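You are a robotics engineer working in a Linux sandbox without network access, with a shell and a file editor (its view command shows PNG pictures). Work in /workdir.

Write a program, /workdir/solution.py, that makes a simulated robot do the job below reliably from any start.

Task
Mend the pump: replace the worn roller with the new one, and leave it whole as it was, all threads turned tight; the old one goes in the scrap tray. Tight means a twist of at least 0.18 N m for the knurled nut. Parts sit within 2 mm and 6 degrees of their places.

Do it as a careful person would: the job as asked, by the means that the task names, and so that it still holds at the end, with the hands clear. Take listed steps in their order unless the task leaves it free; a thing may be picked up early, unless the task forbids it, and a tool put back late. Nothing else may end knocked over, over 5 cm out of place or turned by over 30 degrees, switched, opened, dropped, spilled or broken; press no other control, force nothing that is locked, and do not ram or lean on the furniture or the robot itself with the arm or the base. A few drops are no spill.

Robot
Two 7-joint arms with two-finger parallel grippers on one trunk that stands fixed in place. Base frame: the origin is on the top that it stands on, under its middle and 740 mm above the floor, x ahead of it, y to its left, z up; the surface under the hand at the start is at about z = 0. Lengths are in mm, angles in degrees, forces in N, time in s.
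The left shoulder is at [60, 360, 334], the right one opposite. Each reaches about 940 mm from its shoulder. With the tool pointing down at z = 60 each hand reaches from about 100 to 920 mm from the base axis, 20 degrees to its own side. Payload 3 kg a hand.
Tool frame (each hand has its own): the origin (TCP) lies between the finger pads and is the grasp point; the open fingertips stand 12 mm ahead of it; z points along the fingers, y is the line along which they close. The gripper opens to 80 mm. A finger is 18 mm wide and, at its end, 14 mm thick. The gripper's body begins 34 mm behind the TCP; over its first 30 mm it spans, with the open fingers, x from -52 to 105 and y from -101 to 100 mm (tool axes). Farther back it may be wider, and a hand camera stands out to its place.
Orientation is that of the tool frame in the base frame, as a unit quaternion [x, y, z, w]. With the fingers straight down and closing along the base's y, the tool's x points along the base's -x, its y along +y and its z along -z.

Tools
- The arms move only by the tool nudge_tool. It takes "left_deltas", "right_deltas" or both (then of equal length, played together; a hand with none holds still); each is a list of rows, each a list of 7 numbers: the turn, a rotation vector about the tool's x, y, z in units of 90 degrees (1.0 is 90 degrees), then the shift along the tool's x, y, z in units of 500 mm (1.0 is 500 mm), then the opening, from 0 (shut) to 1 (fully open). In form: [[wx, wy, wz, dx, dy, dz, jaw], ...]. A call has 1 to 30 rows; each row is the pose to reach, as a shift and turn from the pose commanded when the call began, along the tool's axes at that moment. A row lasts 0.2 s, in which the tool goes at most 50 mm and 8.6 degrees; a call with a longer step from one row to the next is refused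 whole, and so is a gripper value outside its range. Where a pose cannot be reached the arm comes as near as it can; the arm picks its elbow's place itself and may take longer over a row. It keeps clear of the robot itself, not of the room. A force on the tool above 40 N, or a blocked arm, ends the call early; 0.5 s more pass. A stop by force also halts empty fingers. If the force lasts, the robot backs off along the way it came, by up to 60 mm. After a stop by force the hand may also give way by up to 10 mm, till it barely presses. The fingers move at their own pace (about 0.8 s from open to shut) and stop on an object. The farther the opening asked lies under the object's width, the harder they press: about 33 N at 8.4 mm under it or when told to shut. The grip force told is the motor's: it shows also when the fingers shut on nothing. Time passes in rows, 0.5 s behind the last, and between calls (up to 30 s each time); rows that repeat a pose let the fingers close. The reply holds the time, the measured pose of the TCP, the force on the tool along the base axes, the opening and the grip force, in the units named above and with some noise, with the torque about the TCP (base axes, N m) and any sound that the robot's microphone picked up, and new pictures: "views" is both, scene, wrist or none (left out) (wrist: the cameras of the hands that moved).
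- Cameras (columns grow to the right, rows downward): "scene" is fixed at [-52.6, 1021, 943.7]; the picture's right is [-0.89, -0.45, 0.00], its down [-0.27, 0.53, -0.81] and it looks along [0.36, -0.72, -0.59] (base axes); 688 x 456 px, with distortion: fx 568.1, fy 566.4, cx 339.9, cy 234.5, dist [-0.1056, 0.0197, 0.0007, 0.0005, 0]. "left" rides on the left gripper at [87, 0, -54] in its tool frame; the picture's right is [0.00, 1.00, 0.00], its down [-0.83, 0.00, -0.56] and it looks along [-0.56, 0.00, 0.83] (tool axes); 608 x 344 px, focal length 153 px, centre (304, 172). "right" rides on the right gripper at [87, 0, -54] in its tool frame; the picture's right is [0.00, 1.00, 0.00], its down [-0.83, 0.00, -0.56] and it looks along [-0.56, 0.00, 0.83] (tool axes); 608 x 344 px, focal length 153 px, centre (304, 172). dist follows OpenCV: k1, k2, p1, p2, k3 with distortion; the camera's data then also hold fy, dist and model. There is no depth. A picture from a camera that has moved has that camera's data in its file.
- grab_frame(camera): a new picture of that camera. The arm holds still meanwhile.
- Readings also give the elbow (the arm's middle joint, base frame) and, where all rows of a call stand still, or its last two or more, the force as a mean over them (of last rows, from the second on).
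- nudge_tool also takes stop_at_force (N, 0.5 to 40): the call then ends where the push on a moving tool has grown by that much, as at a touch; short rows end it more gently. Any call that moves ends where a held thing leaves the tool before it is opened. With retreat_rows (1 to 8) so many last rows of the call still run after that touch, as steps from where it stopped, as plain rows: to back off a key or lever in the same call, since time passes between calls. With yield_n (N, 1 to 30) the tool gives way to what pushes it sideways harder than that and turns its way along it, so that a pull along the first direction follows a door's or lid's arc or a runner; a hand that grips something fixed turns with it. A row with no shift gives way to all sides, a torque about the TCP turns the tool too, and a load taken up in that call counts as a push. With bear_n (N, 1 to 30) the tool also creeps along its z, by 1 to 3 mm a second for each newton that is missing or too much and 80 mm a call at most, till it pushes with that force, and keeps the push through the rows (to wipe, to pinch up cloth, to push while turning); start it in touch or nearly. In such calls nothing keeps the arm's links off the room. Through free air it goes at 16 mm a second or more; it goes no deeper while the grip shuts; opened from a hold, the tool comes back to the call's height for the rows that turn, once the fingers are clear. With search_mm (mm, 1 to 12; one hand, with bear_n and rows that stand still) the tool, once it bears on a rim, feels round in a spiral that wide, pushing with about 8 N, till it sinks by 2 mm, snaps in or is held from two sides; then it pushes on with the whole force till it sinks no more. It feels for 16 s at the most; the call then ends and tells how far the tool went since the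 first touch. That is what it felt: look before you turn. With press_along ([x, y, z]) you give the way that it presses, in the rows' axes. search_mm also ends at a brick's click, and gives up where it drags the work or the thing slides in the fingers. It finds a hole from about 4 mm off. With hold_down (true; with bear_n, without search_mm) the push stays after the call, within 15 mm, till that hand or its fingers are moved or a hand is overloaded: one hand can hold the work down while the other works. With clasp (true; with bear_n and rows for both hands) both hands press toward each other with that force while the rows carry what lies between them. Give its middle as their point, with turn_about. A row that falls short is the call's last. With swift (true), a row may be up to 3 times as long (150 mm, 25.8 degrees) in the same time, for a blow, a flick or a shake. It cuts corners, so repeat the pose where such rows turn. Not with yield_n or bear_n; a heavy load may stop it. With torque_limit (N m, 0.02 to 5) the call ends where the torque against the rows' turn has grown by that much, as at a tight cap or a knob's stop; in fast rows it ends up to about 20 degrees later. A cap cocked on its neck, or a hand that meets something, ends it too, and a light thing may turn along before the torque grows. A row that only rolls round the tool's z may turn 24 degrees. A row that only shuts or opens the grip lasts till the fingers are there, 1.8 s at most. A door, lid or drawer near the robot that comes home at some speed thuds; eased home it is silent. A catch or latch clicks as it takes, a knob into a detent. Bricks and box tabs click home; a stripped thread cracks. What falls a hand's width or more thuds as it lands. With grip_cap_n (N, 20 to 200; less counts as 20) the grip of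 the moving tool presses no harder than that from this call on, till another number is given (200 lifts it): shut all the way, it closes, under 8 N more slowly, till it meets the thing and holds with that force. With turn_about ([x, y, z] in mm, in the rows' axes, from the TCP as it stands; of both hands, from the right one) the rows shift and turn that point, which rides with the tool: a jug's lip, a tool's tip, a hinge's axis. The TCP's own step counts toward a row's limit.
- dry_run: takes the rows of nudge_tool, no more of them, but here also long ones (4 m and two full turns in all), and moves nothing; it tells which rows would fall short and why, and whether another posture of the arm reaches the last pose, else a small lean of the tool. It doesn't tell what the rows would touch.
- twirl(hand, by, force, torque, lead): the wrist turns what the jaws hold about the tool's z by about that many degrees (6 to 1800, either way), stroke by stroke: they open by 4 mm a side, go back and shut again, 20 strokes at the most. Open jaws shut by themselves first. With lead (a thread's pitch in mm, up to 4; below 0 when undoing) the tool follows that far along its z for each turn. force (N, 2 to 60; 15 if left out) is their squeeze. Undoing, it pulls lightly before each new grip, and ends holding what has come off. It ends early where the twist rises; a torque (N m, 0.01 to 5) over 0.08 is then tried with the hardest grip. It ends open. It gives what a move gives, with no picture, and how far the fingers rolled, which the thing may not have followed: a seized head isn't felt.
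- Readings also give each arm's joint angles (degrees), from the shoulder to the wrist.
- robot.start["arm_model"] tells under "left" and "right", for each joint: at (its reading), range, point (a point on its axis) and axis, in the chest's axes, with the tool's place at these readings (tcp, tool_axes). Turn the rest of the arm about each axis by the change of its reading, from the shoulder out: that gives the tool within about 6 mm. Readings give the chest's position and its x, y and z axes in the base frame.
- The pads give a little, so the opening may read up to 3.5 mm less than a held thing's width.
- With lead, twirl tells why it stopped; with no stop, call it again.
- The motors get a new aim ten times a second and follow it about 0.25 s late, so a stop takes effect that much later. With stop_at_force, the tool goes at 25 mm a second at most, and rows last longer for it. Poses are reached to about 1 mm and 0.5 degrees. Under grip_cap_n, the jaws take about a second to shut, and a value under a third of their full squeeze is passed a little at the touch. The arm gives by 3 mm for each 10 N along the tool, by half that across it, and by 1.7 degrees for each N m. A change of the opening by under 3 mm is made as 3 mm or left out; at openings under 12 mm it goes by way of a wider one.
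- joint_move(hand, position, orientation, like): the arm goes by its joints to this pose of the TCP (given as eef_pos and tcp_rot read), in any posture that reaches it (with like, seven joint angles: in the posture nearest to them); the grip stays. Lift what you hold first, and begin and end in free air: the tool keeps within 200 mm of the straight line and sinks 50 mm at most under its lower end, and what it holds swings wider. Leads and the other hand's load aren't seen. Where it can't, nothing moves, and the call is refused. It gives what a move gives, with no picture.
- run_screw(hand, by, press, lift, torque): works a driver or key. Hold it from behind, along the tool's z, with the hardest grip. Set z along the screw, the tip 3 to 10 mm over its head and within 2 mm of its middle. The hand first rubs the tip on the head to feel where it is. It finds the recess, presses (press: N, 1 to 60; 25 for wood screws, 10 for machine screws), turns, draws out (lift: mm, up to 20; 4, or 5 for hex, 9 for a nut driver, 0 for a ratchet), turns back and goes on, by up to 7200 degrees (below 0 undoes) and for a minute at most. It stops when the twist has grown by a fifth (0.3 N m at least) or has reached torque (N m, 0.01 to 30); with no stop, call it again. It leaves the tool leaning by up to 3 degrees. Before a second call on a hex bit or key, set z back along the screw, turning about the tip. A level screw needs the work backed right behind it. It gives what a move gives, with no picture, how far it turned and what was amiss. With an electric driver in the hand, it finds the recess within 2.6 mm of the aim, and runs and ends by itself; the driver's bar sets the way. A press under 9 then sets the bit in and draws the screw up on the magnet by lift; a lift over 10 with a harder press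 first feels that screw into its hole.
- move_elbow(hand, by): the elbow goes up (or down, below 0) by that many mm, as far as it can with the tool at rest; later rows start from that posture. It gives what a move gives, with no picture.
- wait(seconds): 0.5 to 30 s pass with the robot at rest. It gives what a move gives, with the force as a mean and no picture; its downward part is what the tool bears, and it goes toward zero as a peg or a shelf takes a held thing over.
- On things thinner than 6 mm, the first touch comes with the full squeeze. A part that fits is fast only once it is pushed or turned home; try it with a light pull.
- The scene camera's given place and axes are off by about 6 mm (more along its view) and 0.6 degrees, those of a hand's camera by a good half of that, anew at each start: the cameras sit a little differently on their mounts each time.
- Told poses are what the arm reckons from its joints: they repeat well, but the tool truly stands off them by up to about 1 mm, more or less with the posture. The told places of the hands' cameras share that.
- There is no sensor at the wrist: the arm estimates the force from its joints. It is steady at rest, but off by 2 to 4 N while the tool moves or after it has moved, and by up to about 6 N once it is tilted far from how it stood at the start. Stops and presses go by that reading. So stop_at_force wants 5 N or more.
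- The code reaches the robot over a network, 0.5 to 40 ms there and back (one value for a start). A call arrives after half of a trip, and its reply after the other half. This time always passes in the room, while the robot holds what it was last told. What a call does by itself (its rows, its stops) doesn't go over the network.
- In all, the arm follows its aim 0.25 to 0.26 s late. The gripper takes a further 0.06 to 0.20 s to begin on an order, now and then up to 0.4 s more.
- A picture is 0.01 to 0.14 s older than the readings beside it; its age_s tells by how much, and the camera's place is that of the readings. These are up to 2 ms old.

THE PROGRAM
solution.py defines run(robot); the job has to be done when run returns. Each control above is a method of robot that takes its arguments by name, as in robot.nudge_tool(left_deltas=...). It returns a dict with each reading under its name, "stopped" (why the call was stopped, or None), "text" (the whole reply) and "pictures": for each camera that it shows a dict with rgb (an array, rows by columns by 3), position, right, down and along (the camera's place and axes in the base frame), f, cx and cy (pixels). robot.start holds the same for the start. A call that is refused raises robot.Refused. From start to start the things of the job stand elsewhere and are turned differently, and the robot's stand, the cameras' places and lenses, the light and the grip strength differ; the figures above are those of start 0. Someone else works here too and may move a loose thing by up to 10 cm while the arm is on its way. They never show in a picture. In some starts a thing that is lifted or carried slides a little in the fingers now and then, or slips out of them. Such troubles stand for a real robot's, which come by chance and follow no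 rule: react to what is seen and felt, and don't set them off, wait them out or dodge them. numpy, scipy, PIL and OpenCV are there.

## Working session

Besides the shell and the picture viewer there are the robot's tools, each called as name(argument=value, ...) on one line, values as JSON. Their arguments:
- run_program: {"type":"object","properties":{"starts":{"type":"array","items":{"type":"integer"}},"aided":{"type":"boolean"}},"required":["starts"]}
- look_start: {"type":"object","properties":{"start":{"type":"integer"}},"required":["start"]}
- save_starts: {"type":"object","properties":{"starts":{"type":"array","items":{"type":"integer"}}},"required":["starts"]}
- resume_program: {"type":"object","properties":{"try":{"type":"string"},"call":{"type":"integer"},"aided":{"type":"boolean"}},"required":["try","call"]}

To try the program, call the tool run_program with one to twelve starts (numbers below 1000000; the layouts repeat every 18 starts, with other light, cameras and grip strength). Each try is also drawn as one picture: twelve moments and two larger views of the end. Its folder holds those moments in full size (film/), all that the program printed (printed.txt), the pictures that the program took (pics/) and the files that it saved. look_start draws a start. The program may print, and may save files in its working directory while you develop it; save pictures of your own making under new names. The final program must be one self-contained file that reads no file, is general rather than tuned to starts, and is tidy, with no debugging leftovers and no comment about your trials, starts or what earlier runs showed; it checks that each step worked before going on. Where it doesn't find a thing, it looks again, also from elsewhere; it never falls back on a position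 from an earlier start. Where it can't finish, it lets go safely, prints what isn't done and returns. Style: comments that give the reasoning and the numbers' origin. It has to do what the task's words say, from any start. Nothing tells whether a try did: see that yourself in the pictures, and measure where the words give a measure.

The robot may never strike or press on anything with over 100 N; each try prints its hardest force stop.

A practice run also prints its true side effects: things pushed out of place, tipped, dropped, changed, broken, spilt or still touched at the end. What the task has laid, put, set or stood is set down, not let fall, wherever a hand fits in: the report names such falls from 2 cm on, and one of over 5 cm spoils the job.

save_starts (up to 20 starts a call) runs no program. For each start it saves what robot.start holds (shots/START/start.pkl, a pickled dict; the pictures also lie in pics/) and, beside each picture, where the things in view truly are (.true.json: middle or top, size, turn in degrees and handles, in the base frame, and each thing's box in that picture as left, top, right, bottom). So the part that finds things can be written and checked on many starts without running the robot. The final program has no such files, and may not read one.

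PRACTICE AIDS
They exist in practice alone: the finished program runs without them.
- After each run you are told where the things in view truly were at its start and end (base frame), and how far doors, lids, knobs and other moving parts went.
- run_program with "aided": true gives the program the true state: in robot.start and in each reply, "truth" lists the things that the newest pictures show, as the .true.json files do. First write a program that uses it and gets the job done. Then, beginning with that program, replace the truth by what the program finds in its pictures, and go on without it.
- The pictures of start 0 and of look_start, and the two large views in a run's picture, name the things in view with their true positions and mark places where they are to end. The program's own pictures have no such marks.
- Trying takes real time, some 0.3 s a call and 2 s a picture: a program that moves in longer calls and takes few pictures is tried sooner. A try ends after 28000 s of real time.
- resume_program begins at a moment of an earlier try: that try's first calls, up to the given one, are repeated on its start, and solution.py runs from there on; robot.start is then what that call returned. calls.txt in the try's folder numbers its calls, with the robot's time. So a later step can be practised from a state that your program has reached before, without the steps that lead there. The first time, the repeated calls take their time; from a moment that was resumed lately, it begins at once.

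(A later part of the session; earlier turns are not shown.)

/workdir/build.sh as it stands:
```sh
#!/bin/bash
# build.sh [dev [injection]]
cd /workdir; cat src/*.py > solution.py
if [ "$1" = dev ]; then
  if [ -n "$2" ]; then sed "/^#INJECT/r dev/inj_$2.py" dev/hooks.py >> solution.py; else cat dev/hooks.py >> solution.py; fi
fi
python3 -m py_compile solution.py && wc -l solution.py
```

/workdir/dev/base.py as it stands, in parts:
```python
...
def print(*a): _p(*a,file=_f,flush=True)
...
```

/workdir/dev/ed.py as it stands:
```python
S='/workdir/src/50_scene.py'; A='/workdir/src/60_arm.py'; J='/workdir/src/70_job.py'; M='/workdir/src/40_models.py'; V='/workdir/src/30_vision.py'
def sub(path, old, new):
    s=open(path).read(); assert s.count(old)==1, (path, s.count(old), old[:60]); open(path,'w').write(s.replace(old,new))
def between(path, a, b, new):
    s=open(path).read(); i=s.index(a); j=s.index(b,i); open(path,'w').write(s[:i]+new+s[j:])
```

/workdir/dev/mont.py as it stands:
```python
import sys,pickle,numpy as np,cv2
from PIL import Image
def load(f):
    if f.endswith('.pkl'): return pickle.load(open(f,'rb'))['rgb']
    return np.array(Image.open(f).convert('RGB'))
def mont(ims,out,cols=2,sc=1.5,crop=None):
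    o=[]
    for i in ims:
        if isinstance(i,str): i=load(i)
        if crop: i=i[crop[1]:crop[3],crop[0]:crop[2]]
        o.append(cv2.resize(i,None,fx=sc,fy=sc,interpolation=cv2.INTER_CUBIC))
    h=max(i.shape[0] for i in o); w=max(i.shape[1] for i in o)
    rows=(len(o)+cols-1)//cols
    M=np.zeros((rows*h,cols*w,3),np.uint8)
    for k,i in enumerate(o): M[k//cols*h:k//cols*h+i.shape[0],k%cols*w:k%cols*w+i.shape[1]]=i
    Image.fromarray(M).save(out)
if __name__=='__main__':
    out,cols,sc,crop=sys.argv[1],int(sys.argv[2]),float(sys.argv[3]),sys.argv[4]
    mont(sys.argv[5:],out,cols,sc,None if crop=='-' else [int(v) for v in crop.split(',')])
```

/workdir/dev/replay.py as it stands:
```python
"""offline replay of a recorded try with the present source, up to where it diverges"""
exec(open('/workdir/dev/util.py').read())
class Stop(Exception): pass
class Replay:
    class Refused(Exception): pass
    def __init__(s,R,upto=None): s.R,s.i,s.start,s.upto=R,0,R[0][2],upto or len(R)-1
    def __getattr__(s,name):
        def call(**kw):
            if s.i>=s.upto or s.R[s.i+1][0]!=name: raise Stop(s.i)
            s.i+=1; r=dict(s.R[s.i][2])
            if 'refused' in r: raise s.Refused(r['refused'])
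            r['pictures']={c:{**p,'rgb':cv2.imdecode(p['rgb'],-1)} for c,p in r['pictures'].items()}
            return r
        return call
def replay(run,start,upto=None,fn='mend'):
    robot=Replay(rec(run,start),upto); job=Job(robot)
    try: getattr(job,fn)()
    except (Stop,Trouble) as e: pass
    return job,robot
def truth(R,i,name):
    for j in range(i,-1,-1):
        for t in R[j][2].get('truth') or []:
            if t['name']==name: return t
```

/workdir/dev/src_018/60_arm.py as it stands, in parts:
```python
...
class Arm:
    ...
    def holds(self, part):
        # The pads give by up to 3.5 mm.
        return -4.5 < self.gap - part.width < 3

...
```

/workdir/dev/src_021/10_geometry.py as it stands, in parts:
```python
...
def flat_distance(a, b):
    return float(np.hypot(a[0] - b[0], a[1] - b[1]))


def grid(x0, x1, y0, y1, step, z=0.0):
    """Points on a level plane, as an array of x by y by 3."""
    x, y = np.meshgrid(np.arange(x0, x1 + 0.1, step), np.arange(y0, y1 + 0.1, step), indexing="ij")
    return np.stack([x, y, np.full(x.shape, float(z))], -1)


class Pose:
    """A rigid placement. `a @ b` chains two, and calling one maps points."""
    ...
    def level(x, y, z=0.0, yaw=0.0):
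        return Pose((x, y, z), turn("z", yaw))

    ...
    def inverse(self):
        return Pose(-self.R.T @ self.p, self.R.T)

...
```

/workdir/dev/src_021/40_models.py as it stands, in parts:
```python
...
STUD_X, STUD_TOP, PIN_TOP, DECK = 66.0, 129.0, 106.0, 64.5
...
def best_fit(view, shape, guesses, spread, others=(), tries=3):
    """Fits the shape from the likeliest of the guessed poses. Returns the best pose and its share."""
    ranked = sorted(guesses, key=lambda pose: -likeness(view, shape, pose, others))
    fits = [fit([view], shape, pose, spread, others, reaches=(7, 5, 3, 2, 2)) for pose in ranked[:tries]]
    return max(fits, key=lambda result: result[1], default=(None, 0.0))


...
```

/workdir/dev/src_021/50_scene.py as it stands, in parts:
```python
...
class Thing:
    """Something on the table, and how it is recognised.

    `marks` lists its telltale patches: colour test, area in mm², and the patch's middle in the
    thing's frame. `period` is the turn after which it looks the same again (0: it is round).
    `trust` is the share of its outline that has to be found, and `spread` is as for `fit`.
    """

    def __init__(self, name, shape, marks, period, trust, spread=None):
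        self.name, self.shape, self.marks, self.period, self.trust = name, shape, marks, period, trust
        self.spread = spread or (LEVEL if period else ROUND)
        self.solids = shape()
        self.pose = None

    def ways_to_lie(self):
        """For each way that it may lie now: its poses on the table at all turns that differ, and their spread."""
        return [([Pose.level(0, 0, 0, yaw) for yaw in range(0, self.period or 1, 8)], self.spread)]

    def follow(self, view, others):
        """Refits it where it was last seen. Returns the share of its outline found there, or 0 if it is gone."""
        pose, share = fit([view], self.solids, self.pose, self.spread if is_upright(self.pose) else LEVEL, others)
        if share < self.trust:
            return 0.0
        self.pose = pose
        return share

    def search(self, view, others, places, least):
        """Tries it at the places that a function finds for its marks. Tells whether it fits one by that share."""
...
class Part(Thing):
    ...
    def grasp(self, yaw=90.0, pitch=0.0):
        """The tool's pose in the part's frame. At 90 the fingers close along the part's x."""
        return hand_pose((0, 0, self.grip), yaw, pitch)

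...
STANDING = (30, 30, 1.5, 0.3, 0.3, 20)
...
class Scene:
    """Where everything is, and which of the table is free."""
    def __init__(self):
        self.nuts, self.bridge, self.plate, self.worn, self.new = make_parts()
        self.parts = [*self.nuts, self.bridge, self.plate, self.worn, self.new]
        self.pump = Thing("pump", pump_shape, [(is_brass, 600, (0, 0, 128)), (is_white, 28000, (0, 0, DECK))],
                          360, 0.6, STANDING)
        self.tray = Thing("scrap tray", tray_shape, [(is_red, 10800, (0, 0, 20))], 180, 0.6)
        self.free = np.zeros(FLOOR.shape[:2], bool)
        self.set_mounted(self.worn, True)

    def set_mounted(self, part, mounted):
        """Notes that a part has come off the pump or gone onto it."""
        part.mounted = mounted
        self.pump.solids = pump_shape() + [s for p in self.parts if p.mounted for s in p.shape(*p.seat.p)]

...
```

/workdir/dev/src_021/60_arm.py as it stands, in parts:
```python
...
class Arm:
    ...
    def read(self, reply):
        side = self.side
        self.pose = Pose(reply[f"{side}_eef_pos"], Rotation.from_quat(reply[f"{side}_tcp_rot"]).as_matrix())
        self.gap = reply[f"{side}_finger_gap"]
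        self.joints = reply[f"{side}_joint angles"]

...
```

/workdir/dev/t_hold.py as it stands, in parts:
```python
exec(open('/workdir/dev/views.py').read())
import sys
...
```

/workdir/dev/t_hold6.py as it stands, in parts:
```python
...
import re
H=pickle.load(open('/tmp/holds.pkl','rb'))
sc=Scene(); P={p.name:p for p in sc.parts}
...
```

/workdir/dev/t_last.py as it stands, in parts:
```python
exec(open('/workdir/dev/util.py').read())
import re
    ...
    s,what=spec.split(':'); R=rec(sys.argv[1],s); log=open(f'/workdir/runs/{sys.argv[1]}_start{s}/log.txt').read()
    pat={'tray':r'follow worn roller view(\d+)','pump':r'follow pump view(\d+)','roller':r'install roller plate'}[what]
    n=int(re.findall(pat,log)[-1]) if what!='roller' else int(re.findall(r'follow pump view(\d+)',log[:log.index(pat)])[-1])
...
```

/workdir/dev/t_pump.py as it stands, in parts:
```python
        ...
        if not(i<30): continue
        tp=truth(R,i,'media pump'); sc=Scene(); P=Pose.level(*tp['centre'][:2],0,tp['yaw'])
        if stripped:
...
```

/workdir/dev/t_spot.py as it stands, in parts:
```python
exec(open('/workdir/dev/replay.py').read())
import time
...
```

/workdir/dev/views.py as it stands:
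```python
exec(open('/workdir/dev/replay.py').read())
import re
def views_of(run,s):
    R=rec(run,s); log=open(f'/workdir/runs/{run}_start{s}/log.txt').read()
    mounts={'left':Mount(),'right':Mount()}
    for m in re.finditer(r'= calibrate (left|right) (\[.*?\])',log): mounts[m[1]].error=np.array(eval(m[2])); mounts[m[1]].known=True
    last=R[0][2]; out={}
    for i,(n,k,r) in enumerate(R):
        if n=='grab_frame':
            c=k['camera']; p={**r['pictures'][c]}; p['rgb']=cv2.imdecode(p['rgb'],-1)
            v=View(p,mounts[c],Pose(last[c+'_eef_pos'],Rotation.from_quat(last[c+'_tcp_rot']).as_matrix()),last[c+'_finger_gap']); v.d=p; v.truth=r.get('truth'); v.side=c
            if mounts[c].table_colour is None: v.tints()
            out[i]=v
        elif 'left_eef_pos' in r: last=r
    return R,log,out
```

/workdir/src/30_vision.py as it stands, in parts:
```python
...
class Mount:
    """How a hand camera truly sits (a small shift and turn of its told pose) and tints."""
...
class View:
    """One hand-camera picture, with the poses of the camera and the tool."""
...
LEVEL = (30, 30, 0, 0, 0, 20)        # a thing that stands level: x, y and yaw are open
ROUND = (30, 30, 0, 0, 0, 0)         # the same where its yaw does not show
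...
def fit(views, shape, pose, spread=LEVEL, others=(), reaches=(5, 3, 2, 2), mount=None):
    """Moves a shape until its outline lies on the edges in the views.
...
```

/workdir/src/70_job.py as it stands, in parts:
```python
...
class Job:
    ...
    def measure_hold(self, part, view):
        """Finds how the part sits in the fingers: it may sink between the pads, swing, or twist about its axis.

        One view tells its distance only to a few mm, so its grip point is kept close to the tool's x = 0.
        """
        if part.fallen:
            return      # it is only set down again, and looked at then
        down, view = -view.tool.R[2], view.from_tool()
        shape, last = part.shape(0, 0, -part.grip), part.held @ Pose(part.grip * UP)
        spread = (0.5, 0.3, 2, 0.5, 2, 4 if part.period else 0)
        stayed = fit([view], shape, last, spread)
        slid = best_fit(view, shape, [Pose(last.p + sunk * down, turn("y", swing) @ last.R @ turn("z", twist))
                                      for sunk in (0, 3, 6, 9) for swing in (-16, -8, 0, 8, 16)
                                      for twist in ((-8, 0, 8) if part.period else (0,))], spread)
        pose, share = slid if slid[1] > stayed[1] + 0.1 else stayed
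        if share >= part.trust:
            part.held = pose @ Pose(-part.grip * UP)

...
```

View /tmp/m.png

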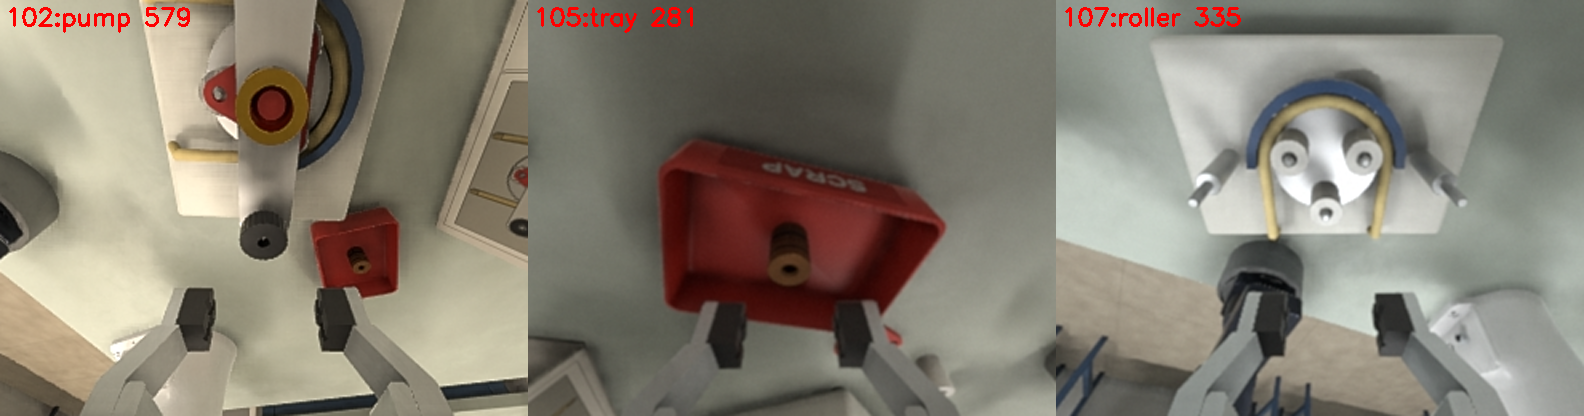

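```bash
cd /workdir && cat > dev/t_stud.py <<'EOF'
exec(open('/workdir/dev/util.py').read())
H=pickle.load(open('/tmp/holds.pkl','rb'))
def mk(d,gap):
    m=Mount(); m.error=d['err']; m.known=True
    v=View(d['pic'],m,Pose(*d['tool']),gap); v.d=d['pic']; return v
out={}
for run,s,n,name,gp,axis,share,d in H:
    T=d['truth'] or []; pump=[t for t in T if t['name']=='media pump']
    if not pump or name=='worn roller': continue
    true=Pose.level(*pump[0]['centre'][:2],0,pump[0]['yaw']); tool=Pose(*d['tool'])
    sc=Scene(); P={p.name:p for p in sc.parts}; part=P[name]
    if flat_distance(tool.p,(true@part.seat).p)>8: continue
    order=[sc.new,sc.plate,sc.bridge,*sc.nuts]
    for p in sc.parts: sc.set_mounted(p,p in order[:order.index(part)])
    v=mk(d,part.width); held=[(part.solids,tool@part.grasp().inverse())]
    row=[]
    for sp in (STANDING,(30,30,.5,.1,.1,20),LEVEL):
        pose,sh=fit([v],sc.pump.solids,true,sp,held)
        pt=(*part.seat.p[:2],part.entry); seat=part.seat.p
        row.append([*(tool.R.T@(pose(pt)-true(pt))),(tool.R.T@pose.R[:,2])[0]*57.3,sh])
    out.setdefault(name[:11],[]).append(row)
for k,v in out.items():
    v=np.array(v); print(k,len(v))
    for i in range(3): print('  ',v[:,i].mean(0),v[:,i].std(0))
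EOF
time python3 dev/t_stud.py
```

```text
new roller 27
   [-0.02 -0.08  0.12 -0.01  0.92] [0.37 0.44 0.62 0.45 0.03]
   [-0.04 -0.07  0.06 -0.06  0.92] [0.4  0.44 0.5  0.42 0.04]
   [ 0.   -0.07 -0.   -0.06  0.92] [0.37 0.44 0.   0.42 0.04]
roller plat 26
   [0.16 0.01 0.09 0.07 0.91] [0.43 0.34 0.58 0.38 0.02]
   [ 0.13  0.01  0.09 -0.01  0.91] [0.43 0.33 0.47 0.38 0.02]
   [ 0.13  0.01  0.   -0.03  0.91] [0.42 0.33 0.   0.38 0.02]
bridge 22
   [-0.06  0.07  0.08 -0.04  0.87] [0.3  0.39 0.45 0.34 0.03]
   [-0.04  0.05  0.05 -0.01  0.86] [0.33 0.35 0.38 0.36 0.03]
   [-0.01  0.04 -0.   -0.01  0.86] [0.41 0.34 0.   0.37 0.03]
knurled nut 55
   [-0.27 -0.22  0.27 -0.25  0.86] [0.47 0.56 0.73 1.89 0.04]
   [-0.21 -0.18  0.14 -0.23  0.85] [0.42 0.51 0.5  1.87 0.04]
   [-0.13 -0.16 -0.   -0.21  0.84] [0.44 0.51 0.01 1.87 0.04]
real	0m21.096s
user	0m18.842s
sys	0m0.258s
```

```bash
cd /workdir && dev/lg 021 100 340 356 190; echo; dev/lg 021 101 392 412 190; echo; dev/lg 021 104 40 47 200;  dev/lg 021 104 436 446 260
```

```text
340 530.7 . r 2 [419.8 -278.7 22. ] y50.4 t0.2 F [0.3 -0.3 2.7] Tz 0.15 g 32.5/0 q [0 159 -1 -36] 
341 532.0 . r 2 [419.4 -279.1 22. ] y50.4 t0.2 F [0.3 -0.6 3. ] Tz 0.03 g 14.9/34 q [0 159 -1 -36] 
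341 532.0 = close_on True
342 533.5 . r 5 [419.7 -278.9 51.7] y50.4 t0.3 F [1.8 0.4 0.9] Tz -0.04 g 14.9/34 q [0 160 -1 -37] 
342 533.5 approach pump [338.1 199.6 123.5 y-59.2 t179.8]
343 535.4 . r 7 [419.7 -280. 180. ] y50.4 t0.1 F [1.1 1.8 1.4] Tz -0.27 g 14.9/34 q [0 161 0 -38] 
344 536.3 . r 2 [419.2 -279.7 215.2] y50.4 t0.1 F [1.3 0.1 -0.4] Tz -0.39 g 14.9/34 q [0 160 0 -38] 
345 537.9 . joint r 0 [378.4 -39.3 214.8] y87.2 t0.1 F [1.1 -0.4 0.8] Tz -0.12 g 14.9/34 q [43 2 145 0 -42] 
346 539.8 . joint r 0 [337.8 200.1 215. ] y-239.2 t0.3 F [0.6 0.2 2.1] Tz -0.21 g 14.6/34 q [61 2 109 -1 -56] 
347 540.9 . r 3 [338.5 199.2 180. ] y-239.4 t0.3 F [0.8 0.9 3.4] Tz -0.13 g 14.6/34 q [3 110 -2 -56] 
348 540.9 = follow pump view348 ([335.3 197.2 -2.1 y-87.9 t1.0] 0.46)
348 540.9 = search pump view348 False [337.6 199.2 -0.5 y-88.9 t0.3] 291,50,-0/t0:0.16 506,185,1/t0:0.31 608,529,0/t0:0.18 335,206,1/t0:0.45 22,26,1/t0:0.32
348 540.9 = follow pump view348 ([335.3 197.2 -2.1 y-87.9 t1.0] 0.46)
348 540.9 = search pump view348 False [337.6 199.2 -0.5 y-88.9 t0.3] 291,50,-0/t0:0.16 506,185,1/t0:0.31 608,529,0/t0:0.18 335,206,1/t0:0.45 22,26,1/t0:0.32
348 540.9 find pump
349 546.5 . r 5 [338.4 198.6 330.5] y-239.4 t0.3 F [0.2 1.8 0.1] Tz -0.19 g 14.6/34 q [4 101 -1 -56] 
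350 549.1 . joint r 0 [420.5 -200.4 330.1] y-0.1 t34.2 F [0.1 -0.7 1.2] Tz -0.11 g 14.6/34 q [36 -17 124 9 18] 
351 549.1 = follow pump view351 ([336.0 197.4 0.7 y-88.5 t0.5] 0.86)
351 549.1 = follow scrap tray view351 ([399.2 -39.2 0.0 y89.9 t0.0] 0.85)
351 549.1 = follow pump view351 ([335.9 197.4 0.9 y-88.5 t0.7] 0.86)
351 549.1 approach pump [336.8 196.1 124.9 y-58.9 t179.4]
352 550.9 . joint r 0 [377.9 -2.1 214.9] y66.4 t15.0 F [0.8 1. 0.9] Tz -0.09 g 14.6/34 q [50 0 129 -5 -14] 
353 552.6 . joint r 0 [336.7 196.4 215.1] y-238.7 t0.6 F [-0.4 -0.9 1.3] Tz -0.26 g 14.6/33 q [59 4 110 -1 -57] 
354 553.7 . r 3 [336.9 195.7 179.9] y-239.3 t0.6 F [0.9 0. 1.9] Tz -0.30 g 14.6/34 q [2 111 0 -57] 
355 553.7 = follow pump view355 ([336.3 193.6 -0.0 y-88.5 t0.4] 0.91)
355 553.7 = measure_hold view355 roller plate grip-point [-0.1 -0.3 -0.4] axis [0.3 -0. -57.3] yaw -157.4 0.64
356 555.4 . r 5 [337.4 193.5 133.6] y-245.6 t0.5 F [-0.1 -0.4 1.4] Tz -0.04 g 14.6/34 q [2 112 0 -51] 

392 596.5 . r 2 [255.2 75. 215. ] y-205.1 t0.2 F [0.7 -1.7 1.1] Tz -0.01 g 41.7/0 q [6 140 1 -90] 
393 597.9 . joint r 0 [379.6 -80. 215.2] y-254.5 t0.2 F [-0.3 -0.6 1.4] Tz -0.04 g 41.7/0 q [40 1 150 0 -64] 
394 599.0 . r 3 [379.7 -79.8 179.4] y-254.5 t0.1 F [0.9 0.2 0.4] Tz 0.03 g 41.7/0 q [1 151 0 -65] 
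395 599.0 = follow knurled nut 1 view395 ([379.5 -80.6 -0.0 y-74.4 t0.0] 1.00)
396 604.5 . r 13 stop=8.0 [379.4 -80.2 57.4] y-254.5 t0.1 F [1.3 -1.1 0.3] Tz 0.03 g 41.7/0 q [1 151 -1 -64] 
397 604.5 = follow knurled nut 1 view397 ([379.5 -80.1 -0.0 y-74.4 t0.0] 1.00)
397 604.5 close_on knurled nut 1 [379.5 -80.1 17.0 y-74.4 t180.0]
398 606.9 . r 9 stop=8.0 [379. -80.3 16.3] y-253.9 t0.1 F [0.6 -0.6 0. ] Tz 0.11 g 41.7/0 q [1 149 -2 -63] 
399 607.8 . r 2 [379.1 -80.3 17.6] y-254.4 t0.1 F [0.2 -0.5 0.5] Tz 0.12 g 41.7/0 q [1 149 -2 -63] 
400 609.1 . r 2 [379.1 -80.3 17.5] y-254.4 t0.1 F [0.2 -0.5 0.4] Tz 0.12 g 0.0/33 q [1 149 -2 -63] 
401 610.4 . r 2 [379.4 -79.7 17.4] y-254.4 t0.1 F [-0.2 -0.9 0.4] Tz 0.08 g 42.3/0 q [1 149 -2 -63] 
402 611.7 . r 4 [379. -80.1 57.5] y-254.4 t0.1 F [1.5 -0.4 0.1] Tz -0.10 g 42.3/0 q [2 151 -2 -63] 
402 611.7 = close_on False
403 612.7 . r 2 [379. -80. 57.4] y-254.4 t0.1 F [1.4 -0.4 0.2] Tz -0.11 g 42.3/0 q [2 151 -2 -63] 
403 612.7 approach knurled nut 1 [379.5 -80.1 57.0 y-44.4 t180.0]
404 614.4 . r 6 [378.8 -79.8 180. ] y-254.5 t0.3 F [0.8 -1.5 0.9] Tz -0.22 g 42.3/0 q [4 151 0 -64] 
405 615.3 . r 2 [379.5 -79.3 216.1] y-254.4 t0.2 F [0.5 -0.2 1. ] Tz -0.15 g 42.3/0 q [4 150 1 -65] 
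406 616.7 . joint r 0 [379.4 -79.7 215.3] y-224.3 t0.3 F [-0.3 -0.4 0.6] Tz -0.07 g 42.3/0 q [40 1 150 0 -94] 
407 617.8 . r 3 [379.5 -80.5 179.9] y-224.2 t0.3 F [1.1 -1. 1.1] Tz 0.04 g 42.3/0 q [1 151 0 -95] 
408 617.8 = follow pump view408 ([254.5 75.4 0.3 y-115.2 t0.6] 0.84)
408 617.8 = follow scrap tray view408 ([399.4 -190.2 0.0 y89.8 t0.0] 1.00)
408 617.8 = follow knurled nut 1 view408 ([379.5 -80.1 -0.0 y-74.4 t0.0] 0.00)
408 617.8 = search knurled nut 1 view408 True [306.0 -60.9 0.0 y0.0 t0.0] 451,-180,0/t0:0.34 306,-61,0/t0:0.98 539,510,0/t0:0.58
409 619.2 . r 2 [379.5 -80.5 180.1] y-224.2 t0.3 F [1.2 -1. 1.1] Tz 0.04 g 42.3/0 q [1 151 0 -95] 
409 619.2 approach knurled nut 1 [323.3 -70.9 51.6 y150.0 t150.0]
410 620.1 . r 2 [379.3 -80.6 214.8] y-224.2 t0.3 F [1.1 -0.9 -0.3] Tz -0.08 g 42.3/0 q [1 150 0 -95] 
411 624.2 . joint r 0 [323.6 -70.9 215.1] y-30.1 t30.1 F [1.8 0.3 1.8] Tz 0.02 g 42.3/0 q [52 -15 148 30 47] 
412 625.3 . r 3 [323.1 -70.8 179.5] y-30.1 t29.9 F [1.9 -1.1 1.1] Tz 0.12 g 42.3/0 q [-15 149 34 44] 

 40 60.4 . r 2 [355.6 341.6 170.1] y22.1 t0.1 F [-0.2 -1. 1.4] Tz -0.07 g 42.1/0 q [1 68 -1 45] 
 40 60.4 approach pump [337.9 405.4 133.6 y-160.0 t167.3]
 41 61.3 . r 2 [356.3 341. 214.8] y22.1 t0.1 F [-1.2 -0.9 1.2] Tz 0.00 g 42.1/0 q [1 66 -1 45] 
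 42 61.3 REFUSED joint_move [336.19082991655813, 399.9616077797258, 215.0] it found no way there; nothing moved
 43 63.6 . r 3 [336.6 399.9 215.1] y20.3 t12.3 F [-0.6 0.4 2.7] Tz -0.11 g 42.1/0 q [10 55 -20 59] 
 44 64.8 . r 3 [337.5 405.4 179.6] y19.8 t12.8 F [0.3 1. 0.8] Tz -0.10 g 42.1/0 q [9 53 -20 60] 
 45 64.8 = follow pump view45 ([355.7 341.4 -0.7 y-74.6 t0.2] 0.91)
 45 64.8 close_on knurled nut 1 [338.1 405.4 133.1 y-160.0 t167.2]
 46 65.7 . r 2 [329.1 402.5 177.5] y20.2 t12.9 F [0.4 -1. 1.2] Tz -0.10 g 42.1/0 q [9 57 -20 61] 
 47 69.0 . r 10 stop=8.0 [337.1 405.7 133.8] y20.2 t12.9 F [-1.1 -0.8 0.4] Tz -0.21 g 42.1/0 q [8 54 -20 61] 
436 721.7 = follow pump view436 ([355.6 341.7 -0.4 y-74.4 t0.4] 0.87)
436 721.7 = measure_hold view436 knurled nut 1 grip-point [-0.2 0.1 0.7] axis [-14.6 0.1 -55.4] yaw 60.0 0.55
437 723.0 . r 3 [337.3 405. 151.8] y70.1 t14.7 F [-0.6 -0.7 0.7] Tz 0.04 g 24.6/33 q [12 67 -14 6] 
438 723.9 . r 2 [337.2 405. 151.6] y70.1 t14.7 F [-0.7 -0.7 0.4] Tz 0.04 g 24.6/33 q [12 67 -14 6] 
439 724.8 . r 2 [337. 406. 151.5] y70.1 t14.9 F [0.2 -0.5 0.5] Tz -0.06 g 24.6/32 q [13 66 -13 6] 
440 725.7 . r 2 [338.1 406.3 152.7] y70.0 t14.7 F [-0.8 -0.6 -0.4] Tz -0.26 g 24.6/33 q [12 66 -14 6] 
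441 727.6 . r 12 stop=8.0 [337.6 405.4 146. ] y70.0 t14.7 F [0.1 -0.5 1.7] Tz 0.00 g 24.6/33 q [12 66 -14 6] stopped in row 7: TOUCH
442 734.4 . r 3 bear=10 sear=4 [337.4 403.9 140.9] y70.2 t14.7 F [0.8 -0.4 1.6] Tz -0.02 g 24.6/33 q [12 67 -13 6] the right tool went since the first touch: [-0.2, -1.5, -5.0] | stopped in row 3: it sank and bears again, or is held from two sides; the command
442 734.4 release knurled nut 1
443 735.5 . r 2 [337.4 403.9 140.8] y70.2 t14.7 F [0.7 -0.6 1. ] Tz -0.02 g 41.6/0 q [12 67 -13 6] 
444 736.8 . r 4 [337.6 403.9 175.4] y70.2 t14.7 F [0.8 -1.3 -0.3] Tz -0.22 g 41.6/0 q [13 67 -13 6] 
444 736.8 lift_of knurled nut 1
444 736.8 approach pump [337.6 403.9 175.4 y-109.9 t165.3]
445 737.7 . r 2 [337.6 403.8 180.2] y70.2 t14.7 F [-1. 0.2 -1.1] Tz -0.18 g 41.6/0 q [13 67 -13 6] 
446 737.7 = follow pump view446 ([355.9 341.6 -0.7 y-74.5 t0.5] 0.86)
446 737.7 = lift_of 6.30
446 737.7 tighten knurled nut 1
446 737.7 grip_nut knurled nut 1 -1
```

```bash
cd /workdir && grep -h "follow pump" runs/021_start100/log.txt | sed -n 14,34p | cut -c1-100; cat > dev/t_basin.py <<'EOF'
exec(open('/workdir/dev/views.py').read())
import time
rng=np.random.default_rng(0)
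res={}
for s in (96,98,100,102,104,107):
    R,log,V=views_of('021',s)
    for m in re.finditer(r'follow pump view(\d+) \(\[(\S+) (\S+) (\S+) y(\S+) t\S+\] (\S+)\)\n.*?(?:\n.*?)??measure_hold view\1 (.*?) grip',log):
        n=int(m[1]); true=Pose.level(*[float(m[i]) for i in (2,3,4,5)]); name=m[7]
        sc=Scene(); P={p.name:p for p in sc.parts}; part=P[name]; v=V[n]
        if name=='worn roller' or float(m[6])<.75 or flat_distance(v.tool.p,(true@part.seat).p)>8: continue
        order=[sc.new,sc.plate,sc.bridge,*sc.nuts]
        for p in sc.parts: sc.set_mounted(p,p in order[:order.index(part)])
        held=[(part.solids,v.tool@part.grasp().inverse())]
        for off in (4,7,10,14):
            a=rng.uniform(0,6.3); start=Pose.level(true.p[0]+off*np.cos(a),true.p[1]+off*np.sin(a),0,true.yaw+rng.normal()*1)
            p,sh=fit([v],sc.pump.solids,start,STANDING,held); ok0=flat_distance(p.p,true.p)<1; bad0=not ok0 and sh>=.6
            t=time.time()
            if sh<.6: p,sh=best_fit(v,sc.pump.solids,[Pose(d)@start for d in grid(-10,10,-10,10,5).reshape(-1,3)],STANDING,held)
            ok1=flat_distance(p.p,true.p)<1
            res.setdefault(off,[]).append((ok0,bad0,ok1,not ok1 and sh>=.6,time.time()-t))
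            if not ok1 and sh>=.6: print(s,n,off,'false',sh,p.p-true.p)
for k,v in res.items(): print(k,len(v),np.mean(v,0))
EOF
time python3 dev/t_basin.py
```

```text
283  444.9       = follow pump view283 ([337.0 193.6 -1.6 y-88.6 t0.3] 0.91)
310  483.9       = follow pump view310 ([337.8 194.3 -2.0 y-88.7 t0.3] 0.90)
321  503.3     = follow pump view321 ([337.3 193.2 -0.1 y-88.5 t0.1] 0.94)
330  515.8     = follow pump view330 ([337.4 193.2 -0.3 y-88.5 t0.3] 0.94)
336  522.3       = follow pump view336 ([337.6 199.2 -0.5 y-88.9 t0.3] 0.81)
348  540.9     = follow pump view348 ([335.3 197.2 -2.1 y-87.9 t1.0] 0.46)
348  540.9     = follow pump view348 ([335.3 197.2 -2.1 y-87.9 t1.0] 0.46)
351  549.1      = follow pump view351 ([336.0 197.4 0.7 y-88.5 t0.5] 0.86)
351  549.1      = follow pump view351 ([335.9 197.4 0.9 y-88.5 t0.7] 0.86)
355  553.7     = follow pump view355 ([336.3 193.6 -0.0 y-88.5 t0.4] 0.91)
364  563.9     = follow pump view364 ([336.3 193.0 0.1 y-88.5 t0.4] 0.87)
369  569.2       = follow pump view369 ([336.6 193.6 -0.7 y-88.5 t0.4] 0.83)
380  586.9     = follow pump view380 ([336.2 192.6 0.2 y-88.3 t0.6] 0.88)
389  598.5     = follow pump view389 ([336.5 192.8 -0.0 y-88.3 t0.6] 0.88)
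406  622.9      = follow pump view406 ([336.3 192.7 -0.1 y-88.2 t0.7] 0.85)
414  630.6      = follow pump view414 ([336.1 192.6 0.0 y-88.2 t0.8] 0.87)
423  640.1      = follow pump view423 ([336.3 192.5 -0.1 y-88.2 t0.8] 0.78)
428  645.7      = follow pump view428 ([336.7 192.6 -0.5 y-88.3 t0.5] 0.84)
512  780.5     = follow pump view512 ([336.1 192.8 0.1 y-88.2 t0.6] 0.87)
529  804.3      = follow pump view529 ([335.8 193.5 -0.8 y-88.4 t0.7] 0.85)
535  810.3      = follow pump view535 ([335.6 193.6 -0.8 y-88.3 t0.6] 0.88)
96 300 7 false 0.6854545454545454 [ 1.53  1.2  -0.81]
96 352 7 false 0.7462068965517241 [ 0.66  1.18 -0.81]
104 598 10 false 0.625531914893617 [ 0.26 -1.07  0.29]
4 43 [0.98 0.   1.   0.   0.01]
7 43 [0.42 0.05 0.95 0.05 0.22]
10 43 [0.05 0.02 0.98 0.02 0.34]
14 43 [0.   0.   1.   0.   0.38]
real	0m52.653s
user	0m49.072s
sys	0m0.326s
```

```bash
cd /workdir && cat > /tmp/e4.py <<'EOF'
exec(open('/workdir/dev/ed.py').read())
sub(S,'''    `trust` is the share of its outline that has to be found, and `spread` is as for `fit`.
    """

    def __init__(self, name, shape, marks, period, trust, spread=None):
        self.name, self.shape, self.marks, self.period, self.trust = name, shape, marks, period, trust
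        self.spread = spread or (LEVEL if period else ROUND)
''','''    `trust` is the share of its outline that has to be found, and `spread` is as for `fit`.
    `slack` is how far round its last place it is tried as well when it fits poorly there.
    """

    def __init__(self, name, shape, marks, period, trust, spread=None, slack=0):
        self.name, self.shape, self.marks, self.period, self.trust = name, shape, marks, period, trust
        self.spread, self.slack = spread or (LEVEL if period else ROUND), slack
''')
sub(S,'''        if share < self.trust:
            return 0.0
''','''        if self.slack and share < self.trust + 0.2:
            shifts = grid(-self.slack, self.slack, -self.slack, self.slack, 5).reshape(-1, 3)
            nearby = best_fit(view, self.solids, [Pose(shift) @ self.pose for shift in shifts], self.spread, others)
            pose, share = nearby if nearby[1] > share else (pose, share)
        if share < self.trust:
            return 0.0
''')
sub(S,'''        self.pump = Thing("pump", pump_shape, [(is_brass, 600, (0, 0, 128)), (is_white, 28000, (0, 0, DECK))],
                          360, 0.6, STANDING)
''','''        # A view from across the table can misplace the pump by 6 mm, more than a close one can take up.
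        self.pump = Thing("pump", pump_shape, [(is_brass, 600, (0, 0, 128)), (is_white, 28000, (0, 0, DECK))],
                          360, 0.6, STANDING, slack=10)
''')
sub(J,'spread = (0.5, 0.3, 2, 0.5, 2, 4 if part.period else 0)','spread = (0.7, 0.3, 2, 0.5, 2, 4 if part.period else 0)')
EOF
python3 /tmp/e4.py; for s in 96 97 98 99 100 101 102 103 104 105 106 107; do echo -n "$s: "; grep -A3 -E "nudge . [0-9]+ torq" runs/021_start$s/log.txt >/dev/null; python3 - <<EOF
import re
L=[l for l in open('/workdir/runs/021_start$s/log.txt') if ' . ' in l or 'release' in l or 'tighten' in l]
out=[];on=False
for i,l in enumerate(L):
    if ' tighten ' in l: on=True; st=[]
    if on and 'torq' in l:
        m=re.search(r'Tz (\S+)',l); st.append('S' if 'stopped' in l else '.')
    if on and 'release' in l:
        on=False; out.append(''.join(st)+' Tz '+re.search(r'Tz (\S+)',L[i-1])[1]+'>'+re.search(r'Tz (\S+)',L[i+1])[1])
print(*out,sep='   ')
EOF
done; dev/lg 021 96 575 597 250
```

```text
96: ....S.........SSS Tz 0.12>-0.01   .............SSS Tz 0.28>0.01
97: .............SSS Tz 0.26>0.04   ....S........SSS Tz 0.16>0.06
98: ............SSSS Tz 0.42>0.22   .............SSS Tz 0.40>0.16
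99: .......S....S.SSSS Tz 0.14>-0.05   .............SSS Tz 0.61>0.20
100: S......S..S...SSS Tz 0.11>-0.18   .SS...S....S..SSS Tz 0.00>-0.10
101: .............SSS Tz 0.32>0.04   .............SSS Tz 0.55>0.02
102: .............SSS Tz 0.24>0.02   ..........S.S.SSS Tz 0.10>-0.25
103: .............SSS Tz 0.16>-0.14   ....S.........SSS Tz 0.11>-0.11
104: .....S..S.S...S...S......SSS Tz 0.09>-0.26   ...........S..SSS Tz -0.21>-0.21
105: .............SSS Tz 0.29>-0.11   ...........S..SSS Tz 0.12>0.02
106: .............SSS Tz 0.22>0.02   .............SSS Tz 0.46>0.09
107: .........S............SSS Tz 0.09>-0.06   .............SSS Tz 0.28>-0.03
575 887.6 . r 9 torq=0.25 [338.2 134.1 134.6] y25.3 t0.2 F [-2.6 -2.1 -0.5] Tz 0.10 g 24.7/42 q [-23 123 13 26] 
576 889.1 . r 2 [338.2 134.1 134.6] y25.2 t0.3 F [0.6 1.8 -1.8] Tz 0.13 g 35.6/0 q [-23 123 13 26] 
577 891.4 . r 9 [338.4 134.3 134.7] y-173.9 t0.2 F [1.2 0.6 -0.7] Tz 0.25 g 35.6/0 q [4 124 -2 -124] 
578 892.3 . r 2 [338.9 134. 134. ] y-174.3 t0.1 F [2.3 1. 0.2] Tz 0.25 g 35.6/0 q [4 124 -2 -124] 
579 893.4 . r 2 [338.9 134.1 134. ] y-174.8 t0.1 F [1.4 1.6 0.1] Tz 0.26 g 25.0/43 q [4 124 -2 -123] 
580 895.4 . r 9 torq=0.25 [338.3 134.7 133.8] y74.9 t0.1 F [0.3 0.5 -0.6] Tz 0.03 g 24.7/43 q [-12 123 7 -19] stopped in row 8: the torque grew by the amount asked; the commanded pose is now the measured one
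581 896.5 . r 2 [338.3 134.7 133.7] y75.5 t0.1 F [2.3 0.1 -0.3] Tz 0.12 g 35.6/0 q [-12 123 7 -20] 
582 898.5 . r 7 [338.2 134.7 133.5] y-174.2 t0.2 F [2.6 0.6 -1.1] Tz 0.12 g 35.6/0 q [7 124 -4 -122] 
583 899.8 . r 2 [338.5 134.3 133.4] y-174.6 t0.1 F [1. -1. 0.4] Tz 0.26 g 25.0/43 q [7 124 -4 -122] 
584 900.5 . r 9 torq=0.25 [338.4 134.3 133.5] y-176.1 t0.1 F [1.8 -0.4 -0.4] Tz 0.05 g 25.0/43 q [5 124 -3 -121] stopped in row 2: the torque grew by the amount asked; the commanded pose is now the measured one
585 901.7 . r 2 [338.4 134.3 133.4] y-176.1 t0.0 F [1.3 -0.5 -0.5] Tz 0.06 g 36.0/0 q [5 124 -3 -121] 
586 902.4 . r 1 [338.5 134.3 133.4] y-174.4 t0.1 F [1.7 -0.1 0.5] Tz 0.03 g 36.0/0 q [6 124 -3 -123] 
587 903.7 . r 2 [338.5 134.3 133.4] y-174.4 t0.1 F [1.6 1.1 1.2] Tz 0.05 g 25.0/43 q [5 124 -3 -123] 
588 904.6 . r 9 torq=0.25 [338.3 134.3 133.4] y-190.3 t0.0 F [2.7 1.9 -1. ] Tz 0.07 g 24.7/43 q [4 124 -3 -107] stopped in row 3: the torque grew by the amount asked; the commanded pose is now the measured one
589 905.8 . r 2 [338.3 134.3 133.3] y-190.3 t0.0 F [2. 0.4 -1. ] Tz 0.12 g 35.6/0 q [4 124 -3 -107] 
590 906.6 . r 1 [338.5 134.3 133.4] y-174.0 t0.1 F [1.6 0. -0.2] Tz 0.18 g 35.6/0 q [7 124 -4 -122] 
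591 907.9 . r 2 [338.5 134.3 133.3] y-174.0 t0.1 F [2. 2.3 -0.7] Tz 0.26 g 25.0/43 q [7 124 -4 -122] 
592 909.4 . r 5 [338.4 134.3 133.2] y-253.9 t0.2 F [-0.9 -2.9 0.1] Tz 0.28 g 25.2/43 q [-6 124 4 -48] 
592 909.4 release knurled nut 2
593 910.5 . r 2 [338.4 134.3 133.2] y-253.9 t0.2 F [0. -1. -1.] Tz 0.01 g 42.1/0 q [-6 124 4 -48] 
594 911.8 . r 4 [338.5 134.3 168.3] y-253.9 t0.2 F [1.6 -0.2 -0.1] Tz -0.11 g 42.1/0 q [-6 123 3 -47] 
594 911.8 lift_of knurled nut 2
594 911.8 approach pump [338.5 134.3 168.3 y-73.9 t179.8]
595 912.7 . r 2 [338.2 133.9 180. ] y-253.9 t0.2 F [1.7 0.1 -1.9] Tz -0.08 g 42.1/0 q [-6 123 2 -47] 
596 912.7 = follow pump view596 ([282.1 169.8 -0.7 y-32.4 t0.3] 0.85)
596 912.7 = lift_of 0.04
596 912.7 withdraw
597 914.0 . r 2 [338.2 133.9 179.8] y-253.9 t0.2 F [1.9 0. -1.8] Tz -0.07 g 54.2/0 q [-6 123 2 -47] 
```

```bash
cd /workdir && grep -h -o -i -E "(sound|heard|crack|thud|click)[^|]*" runs/02[01]_start*/log.txt | sed -E 's/[0-9.]+/N/g' | sort | uniq -c | sort -rn | head; ./build.sh dev && rm -rf dev/src_022 && cp -r src dev/src_022; python3 - <<'EOF'
exec(open('/workdir/dev/replay.py').read())
job,robot=replay('021',100,None,'survey'); print(robot.i, job.scene.pump.pose.p)
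EOF
```

```text
      3 heard: thud 
1814 solution.py
38 [336.89 193.16  -0.15]
```

```bash
cd /workdir && grep -c "heard" runs/02[01]_start*/log.txt | grep -v ":0"
```

```text
runs/020_start85/log.txt:2
runs/020_start93/log.txt:1
```

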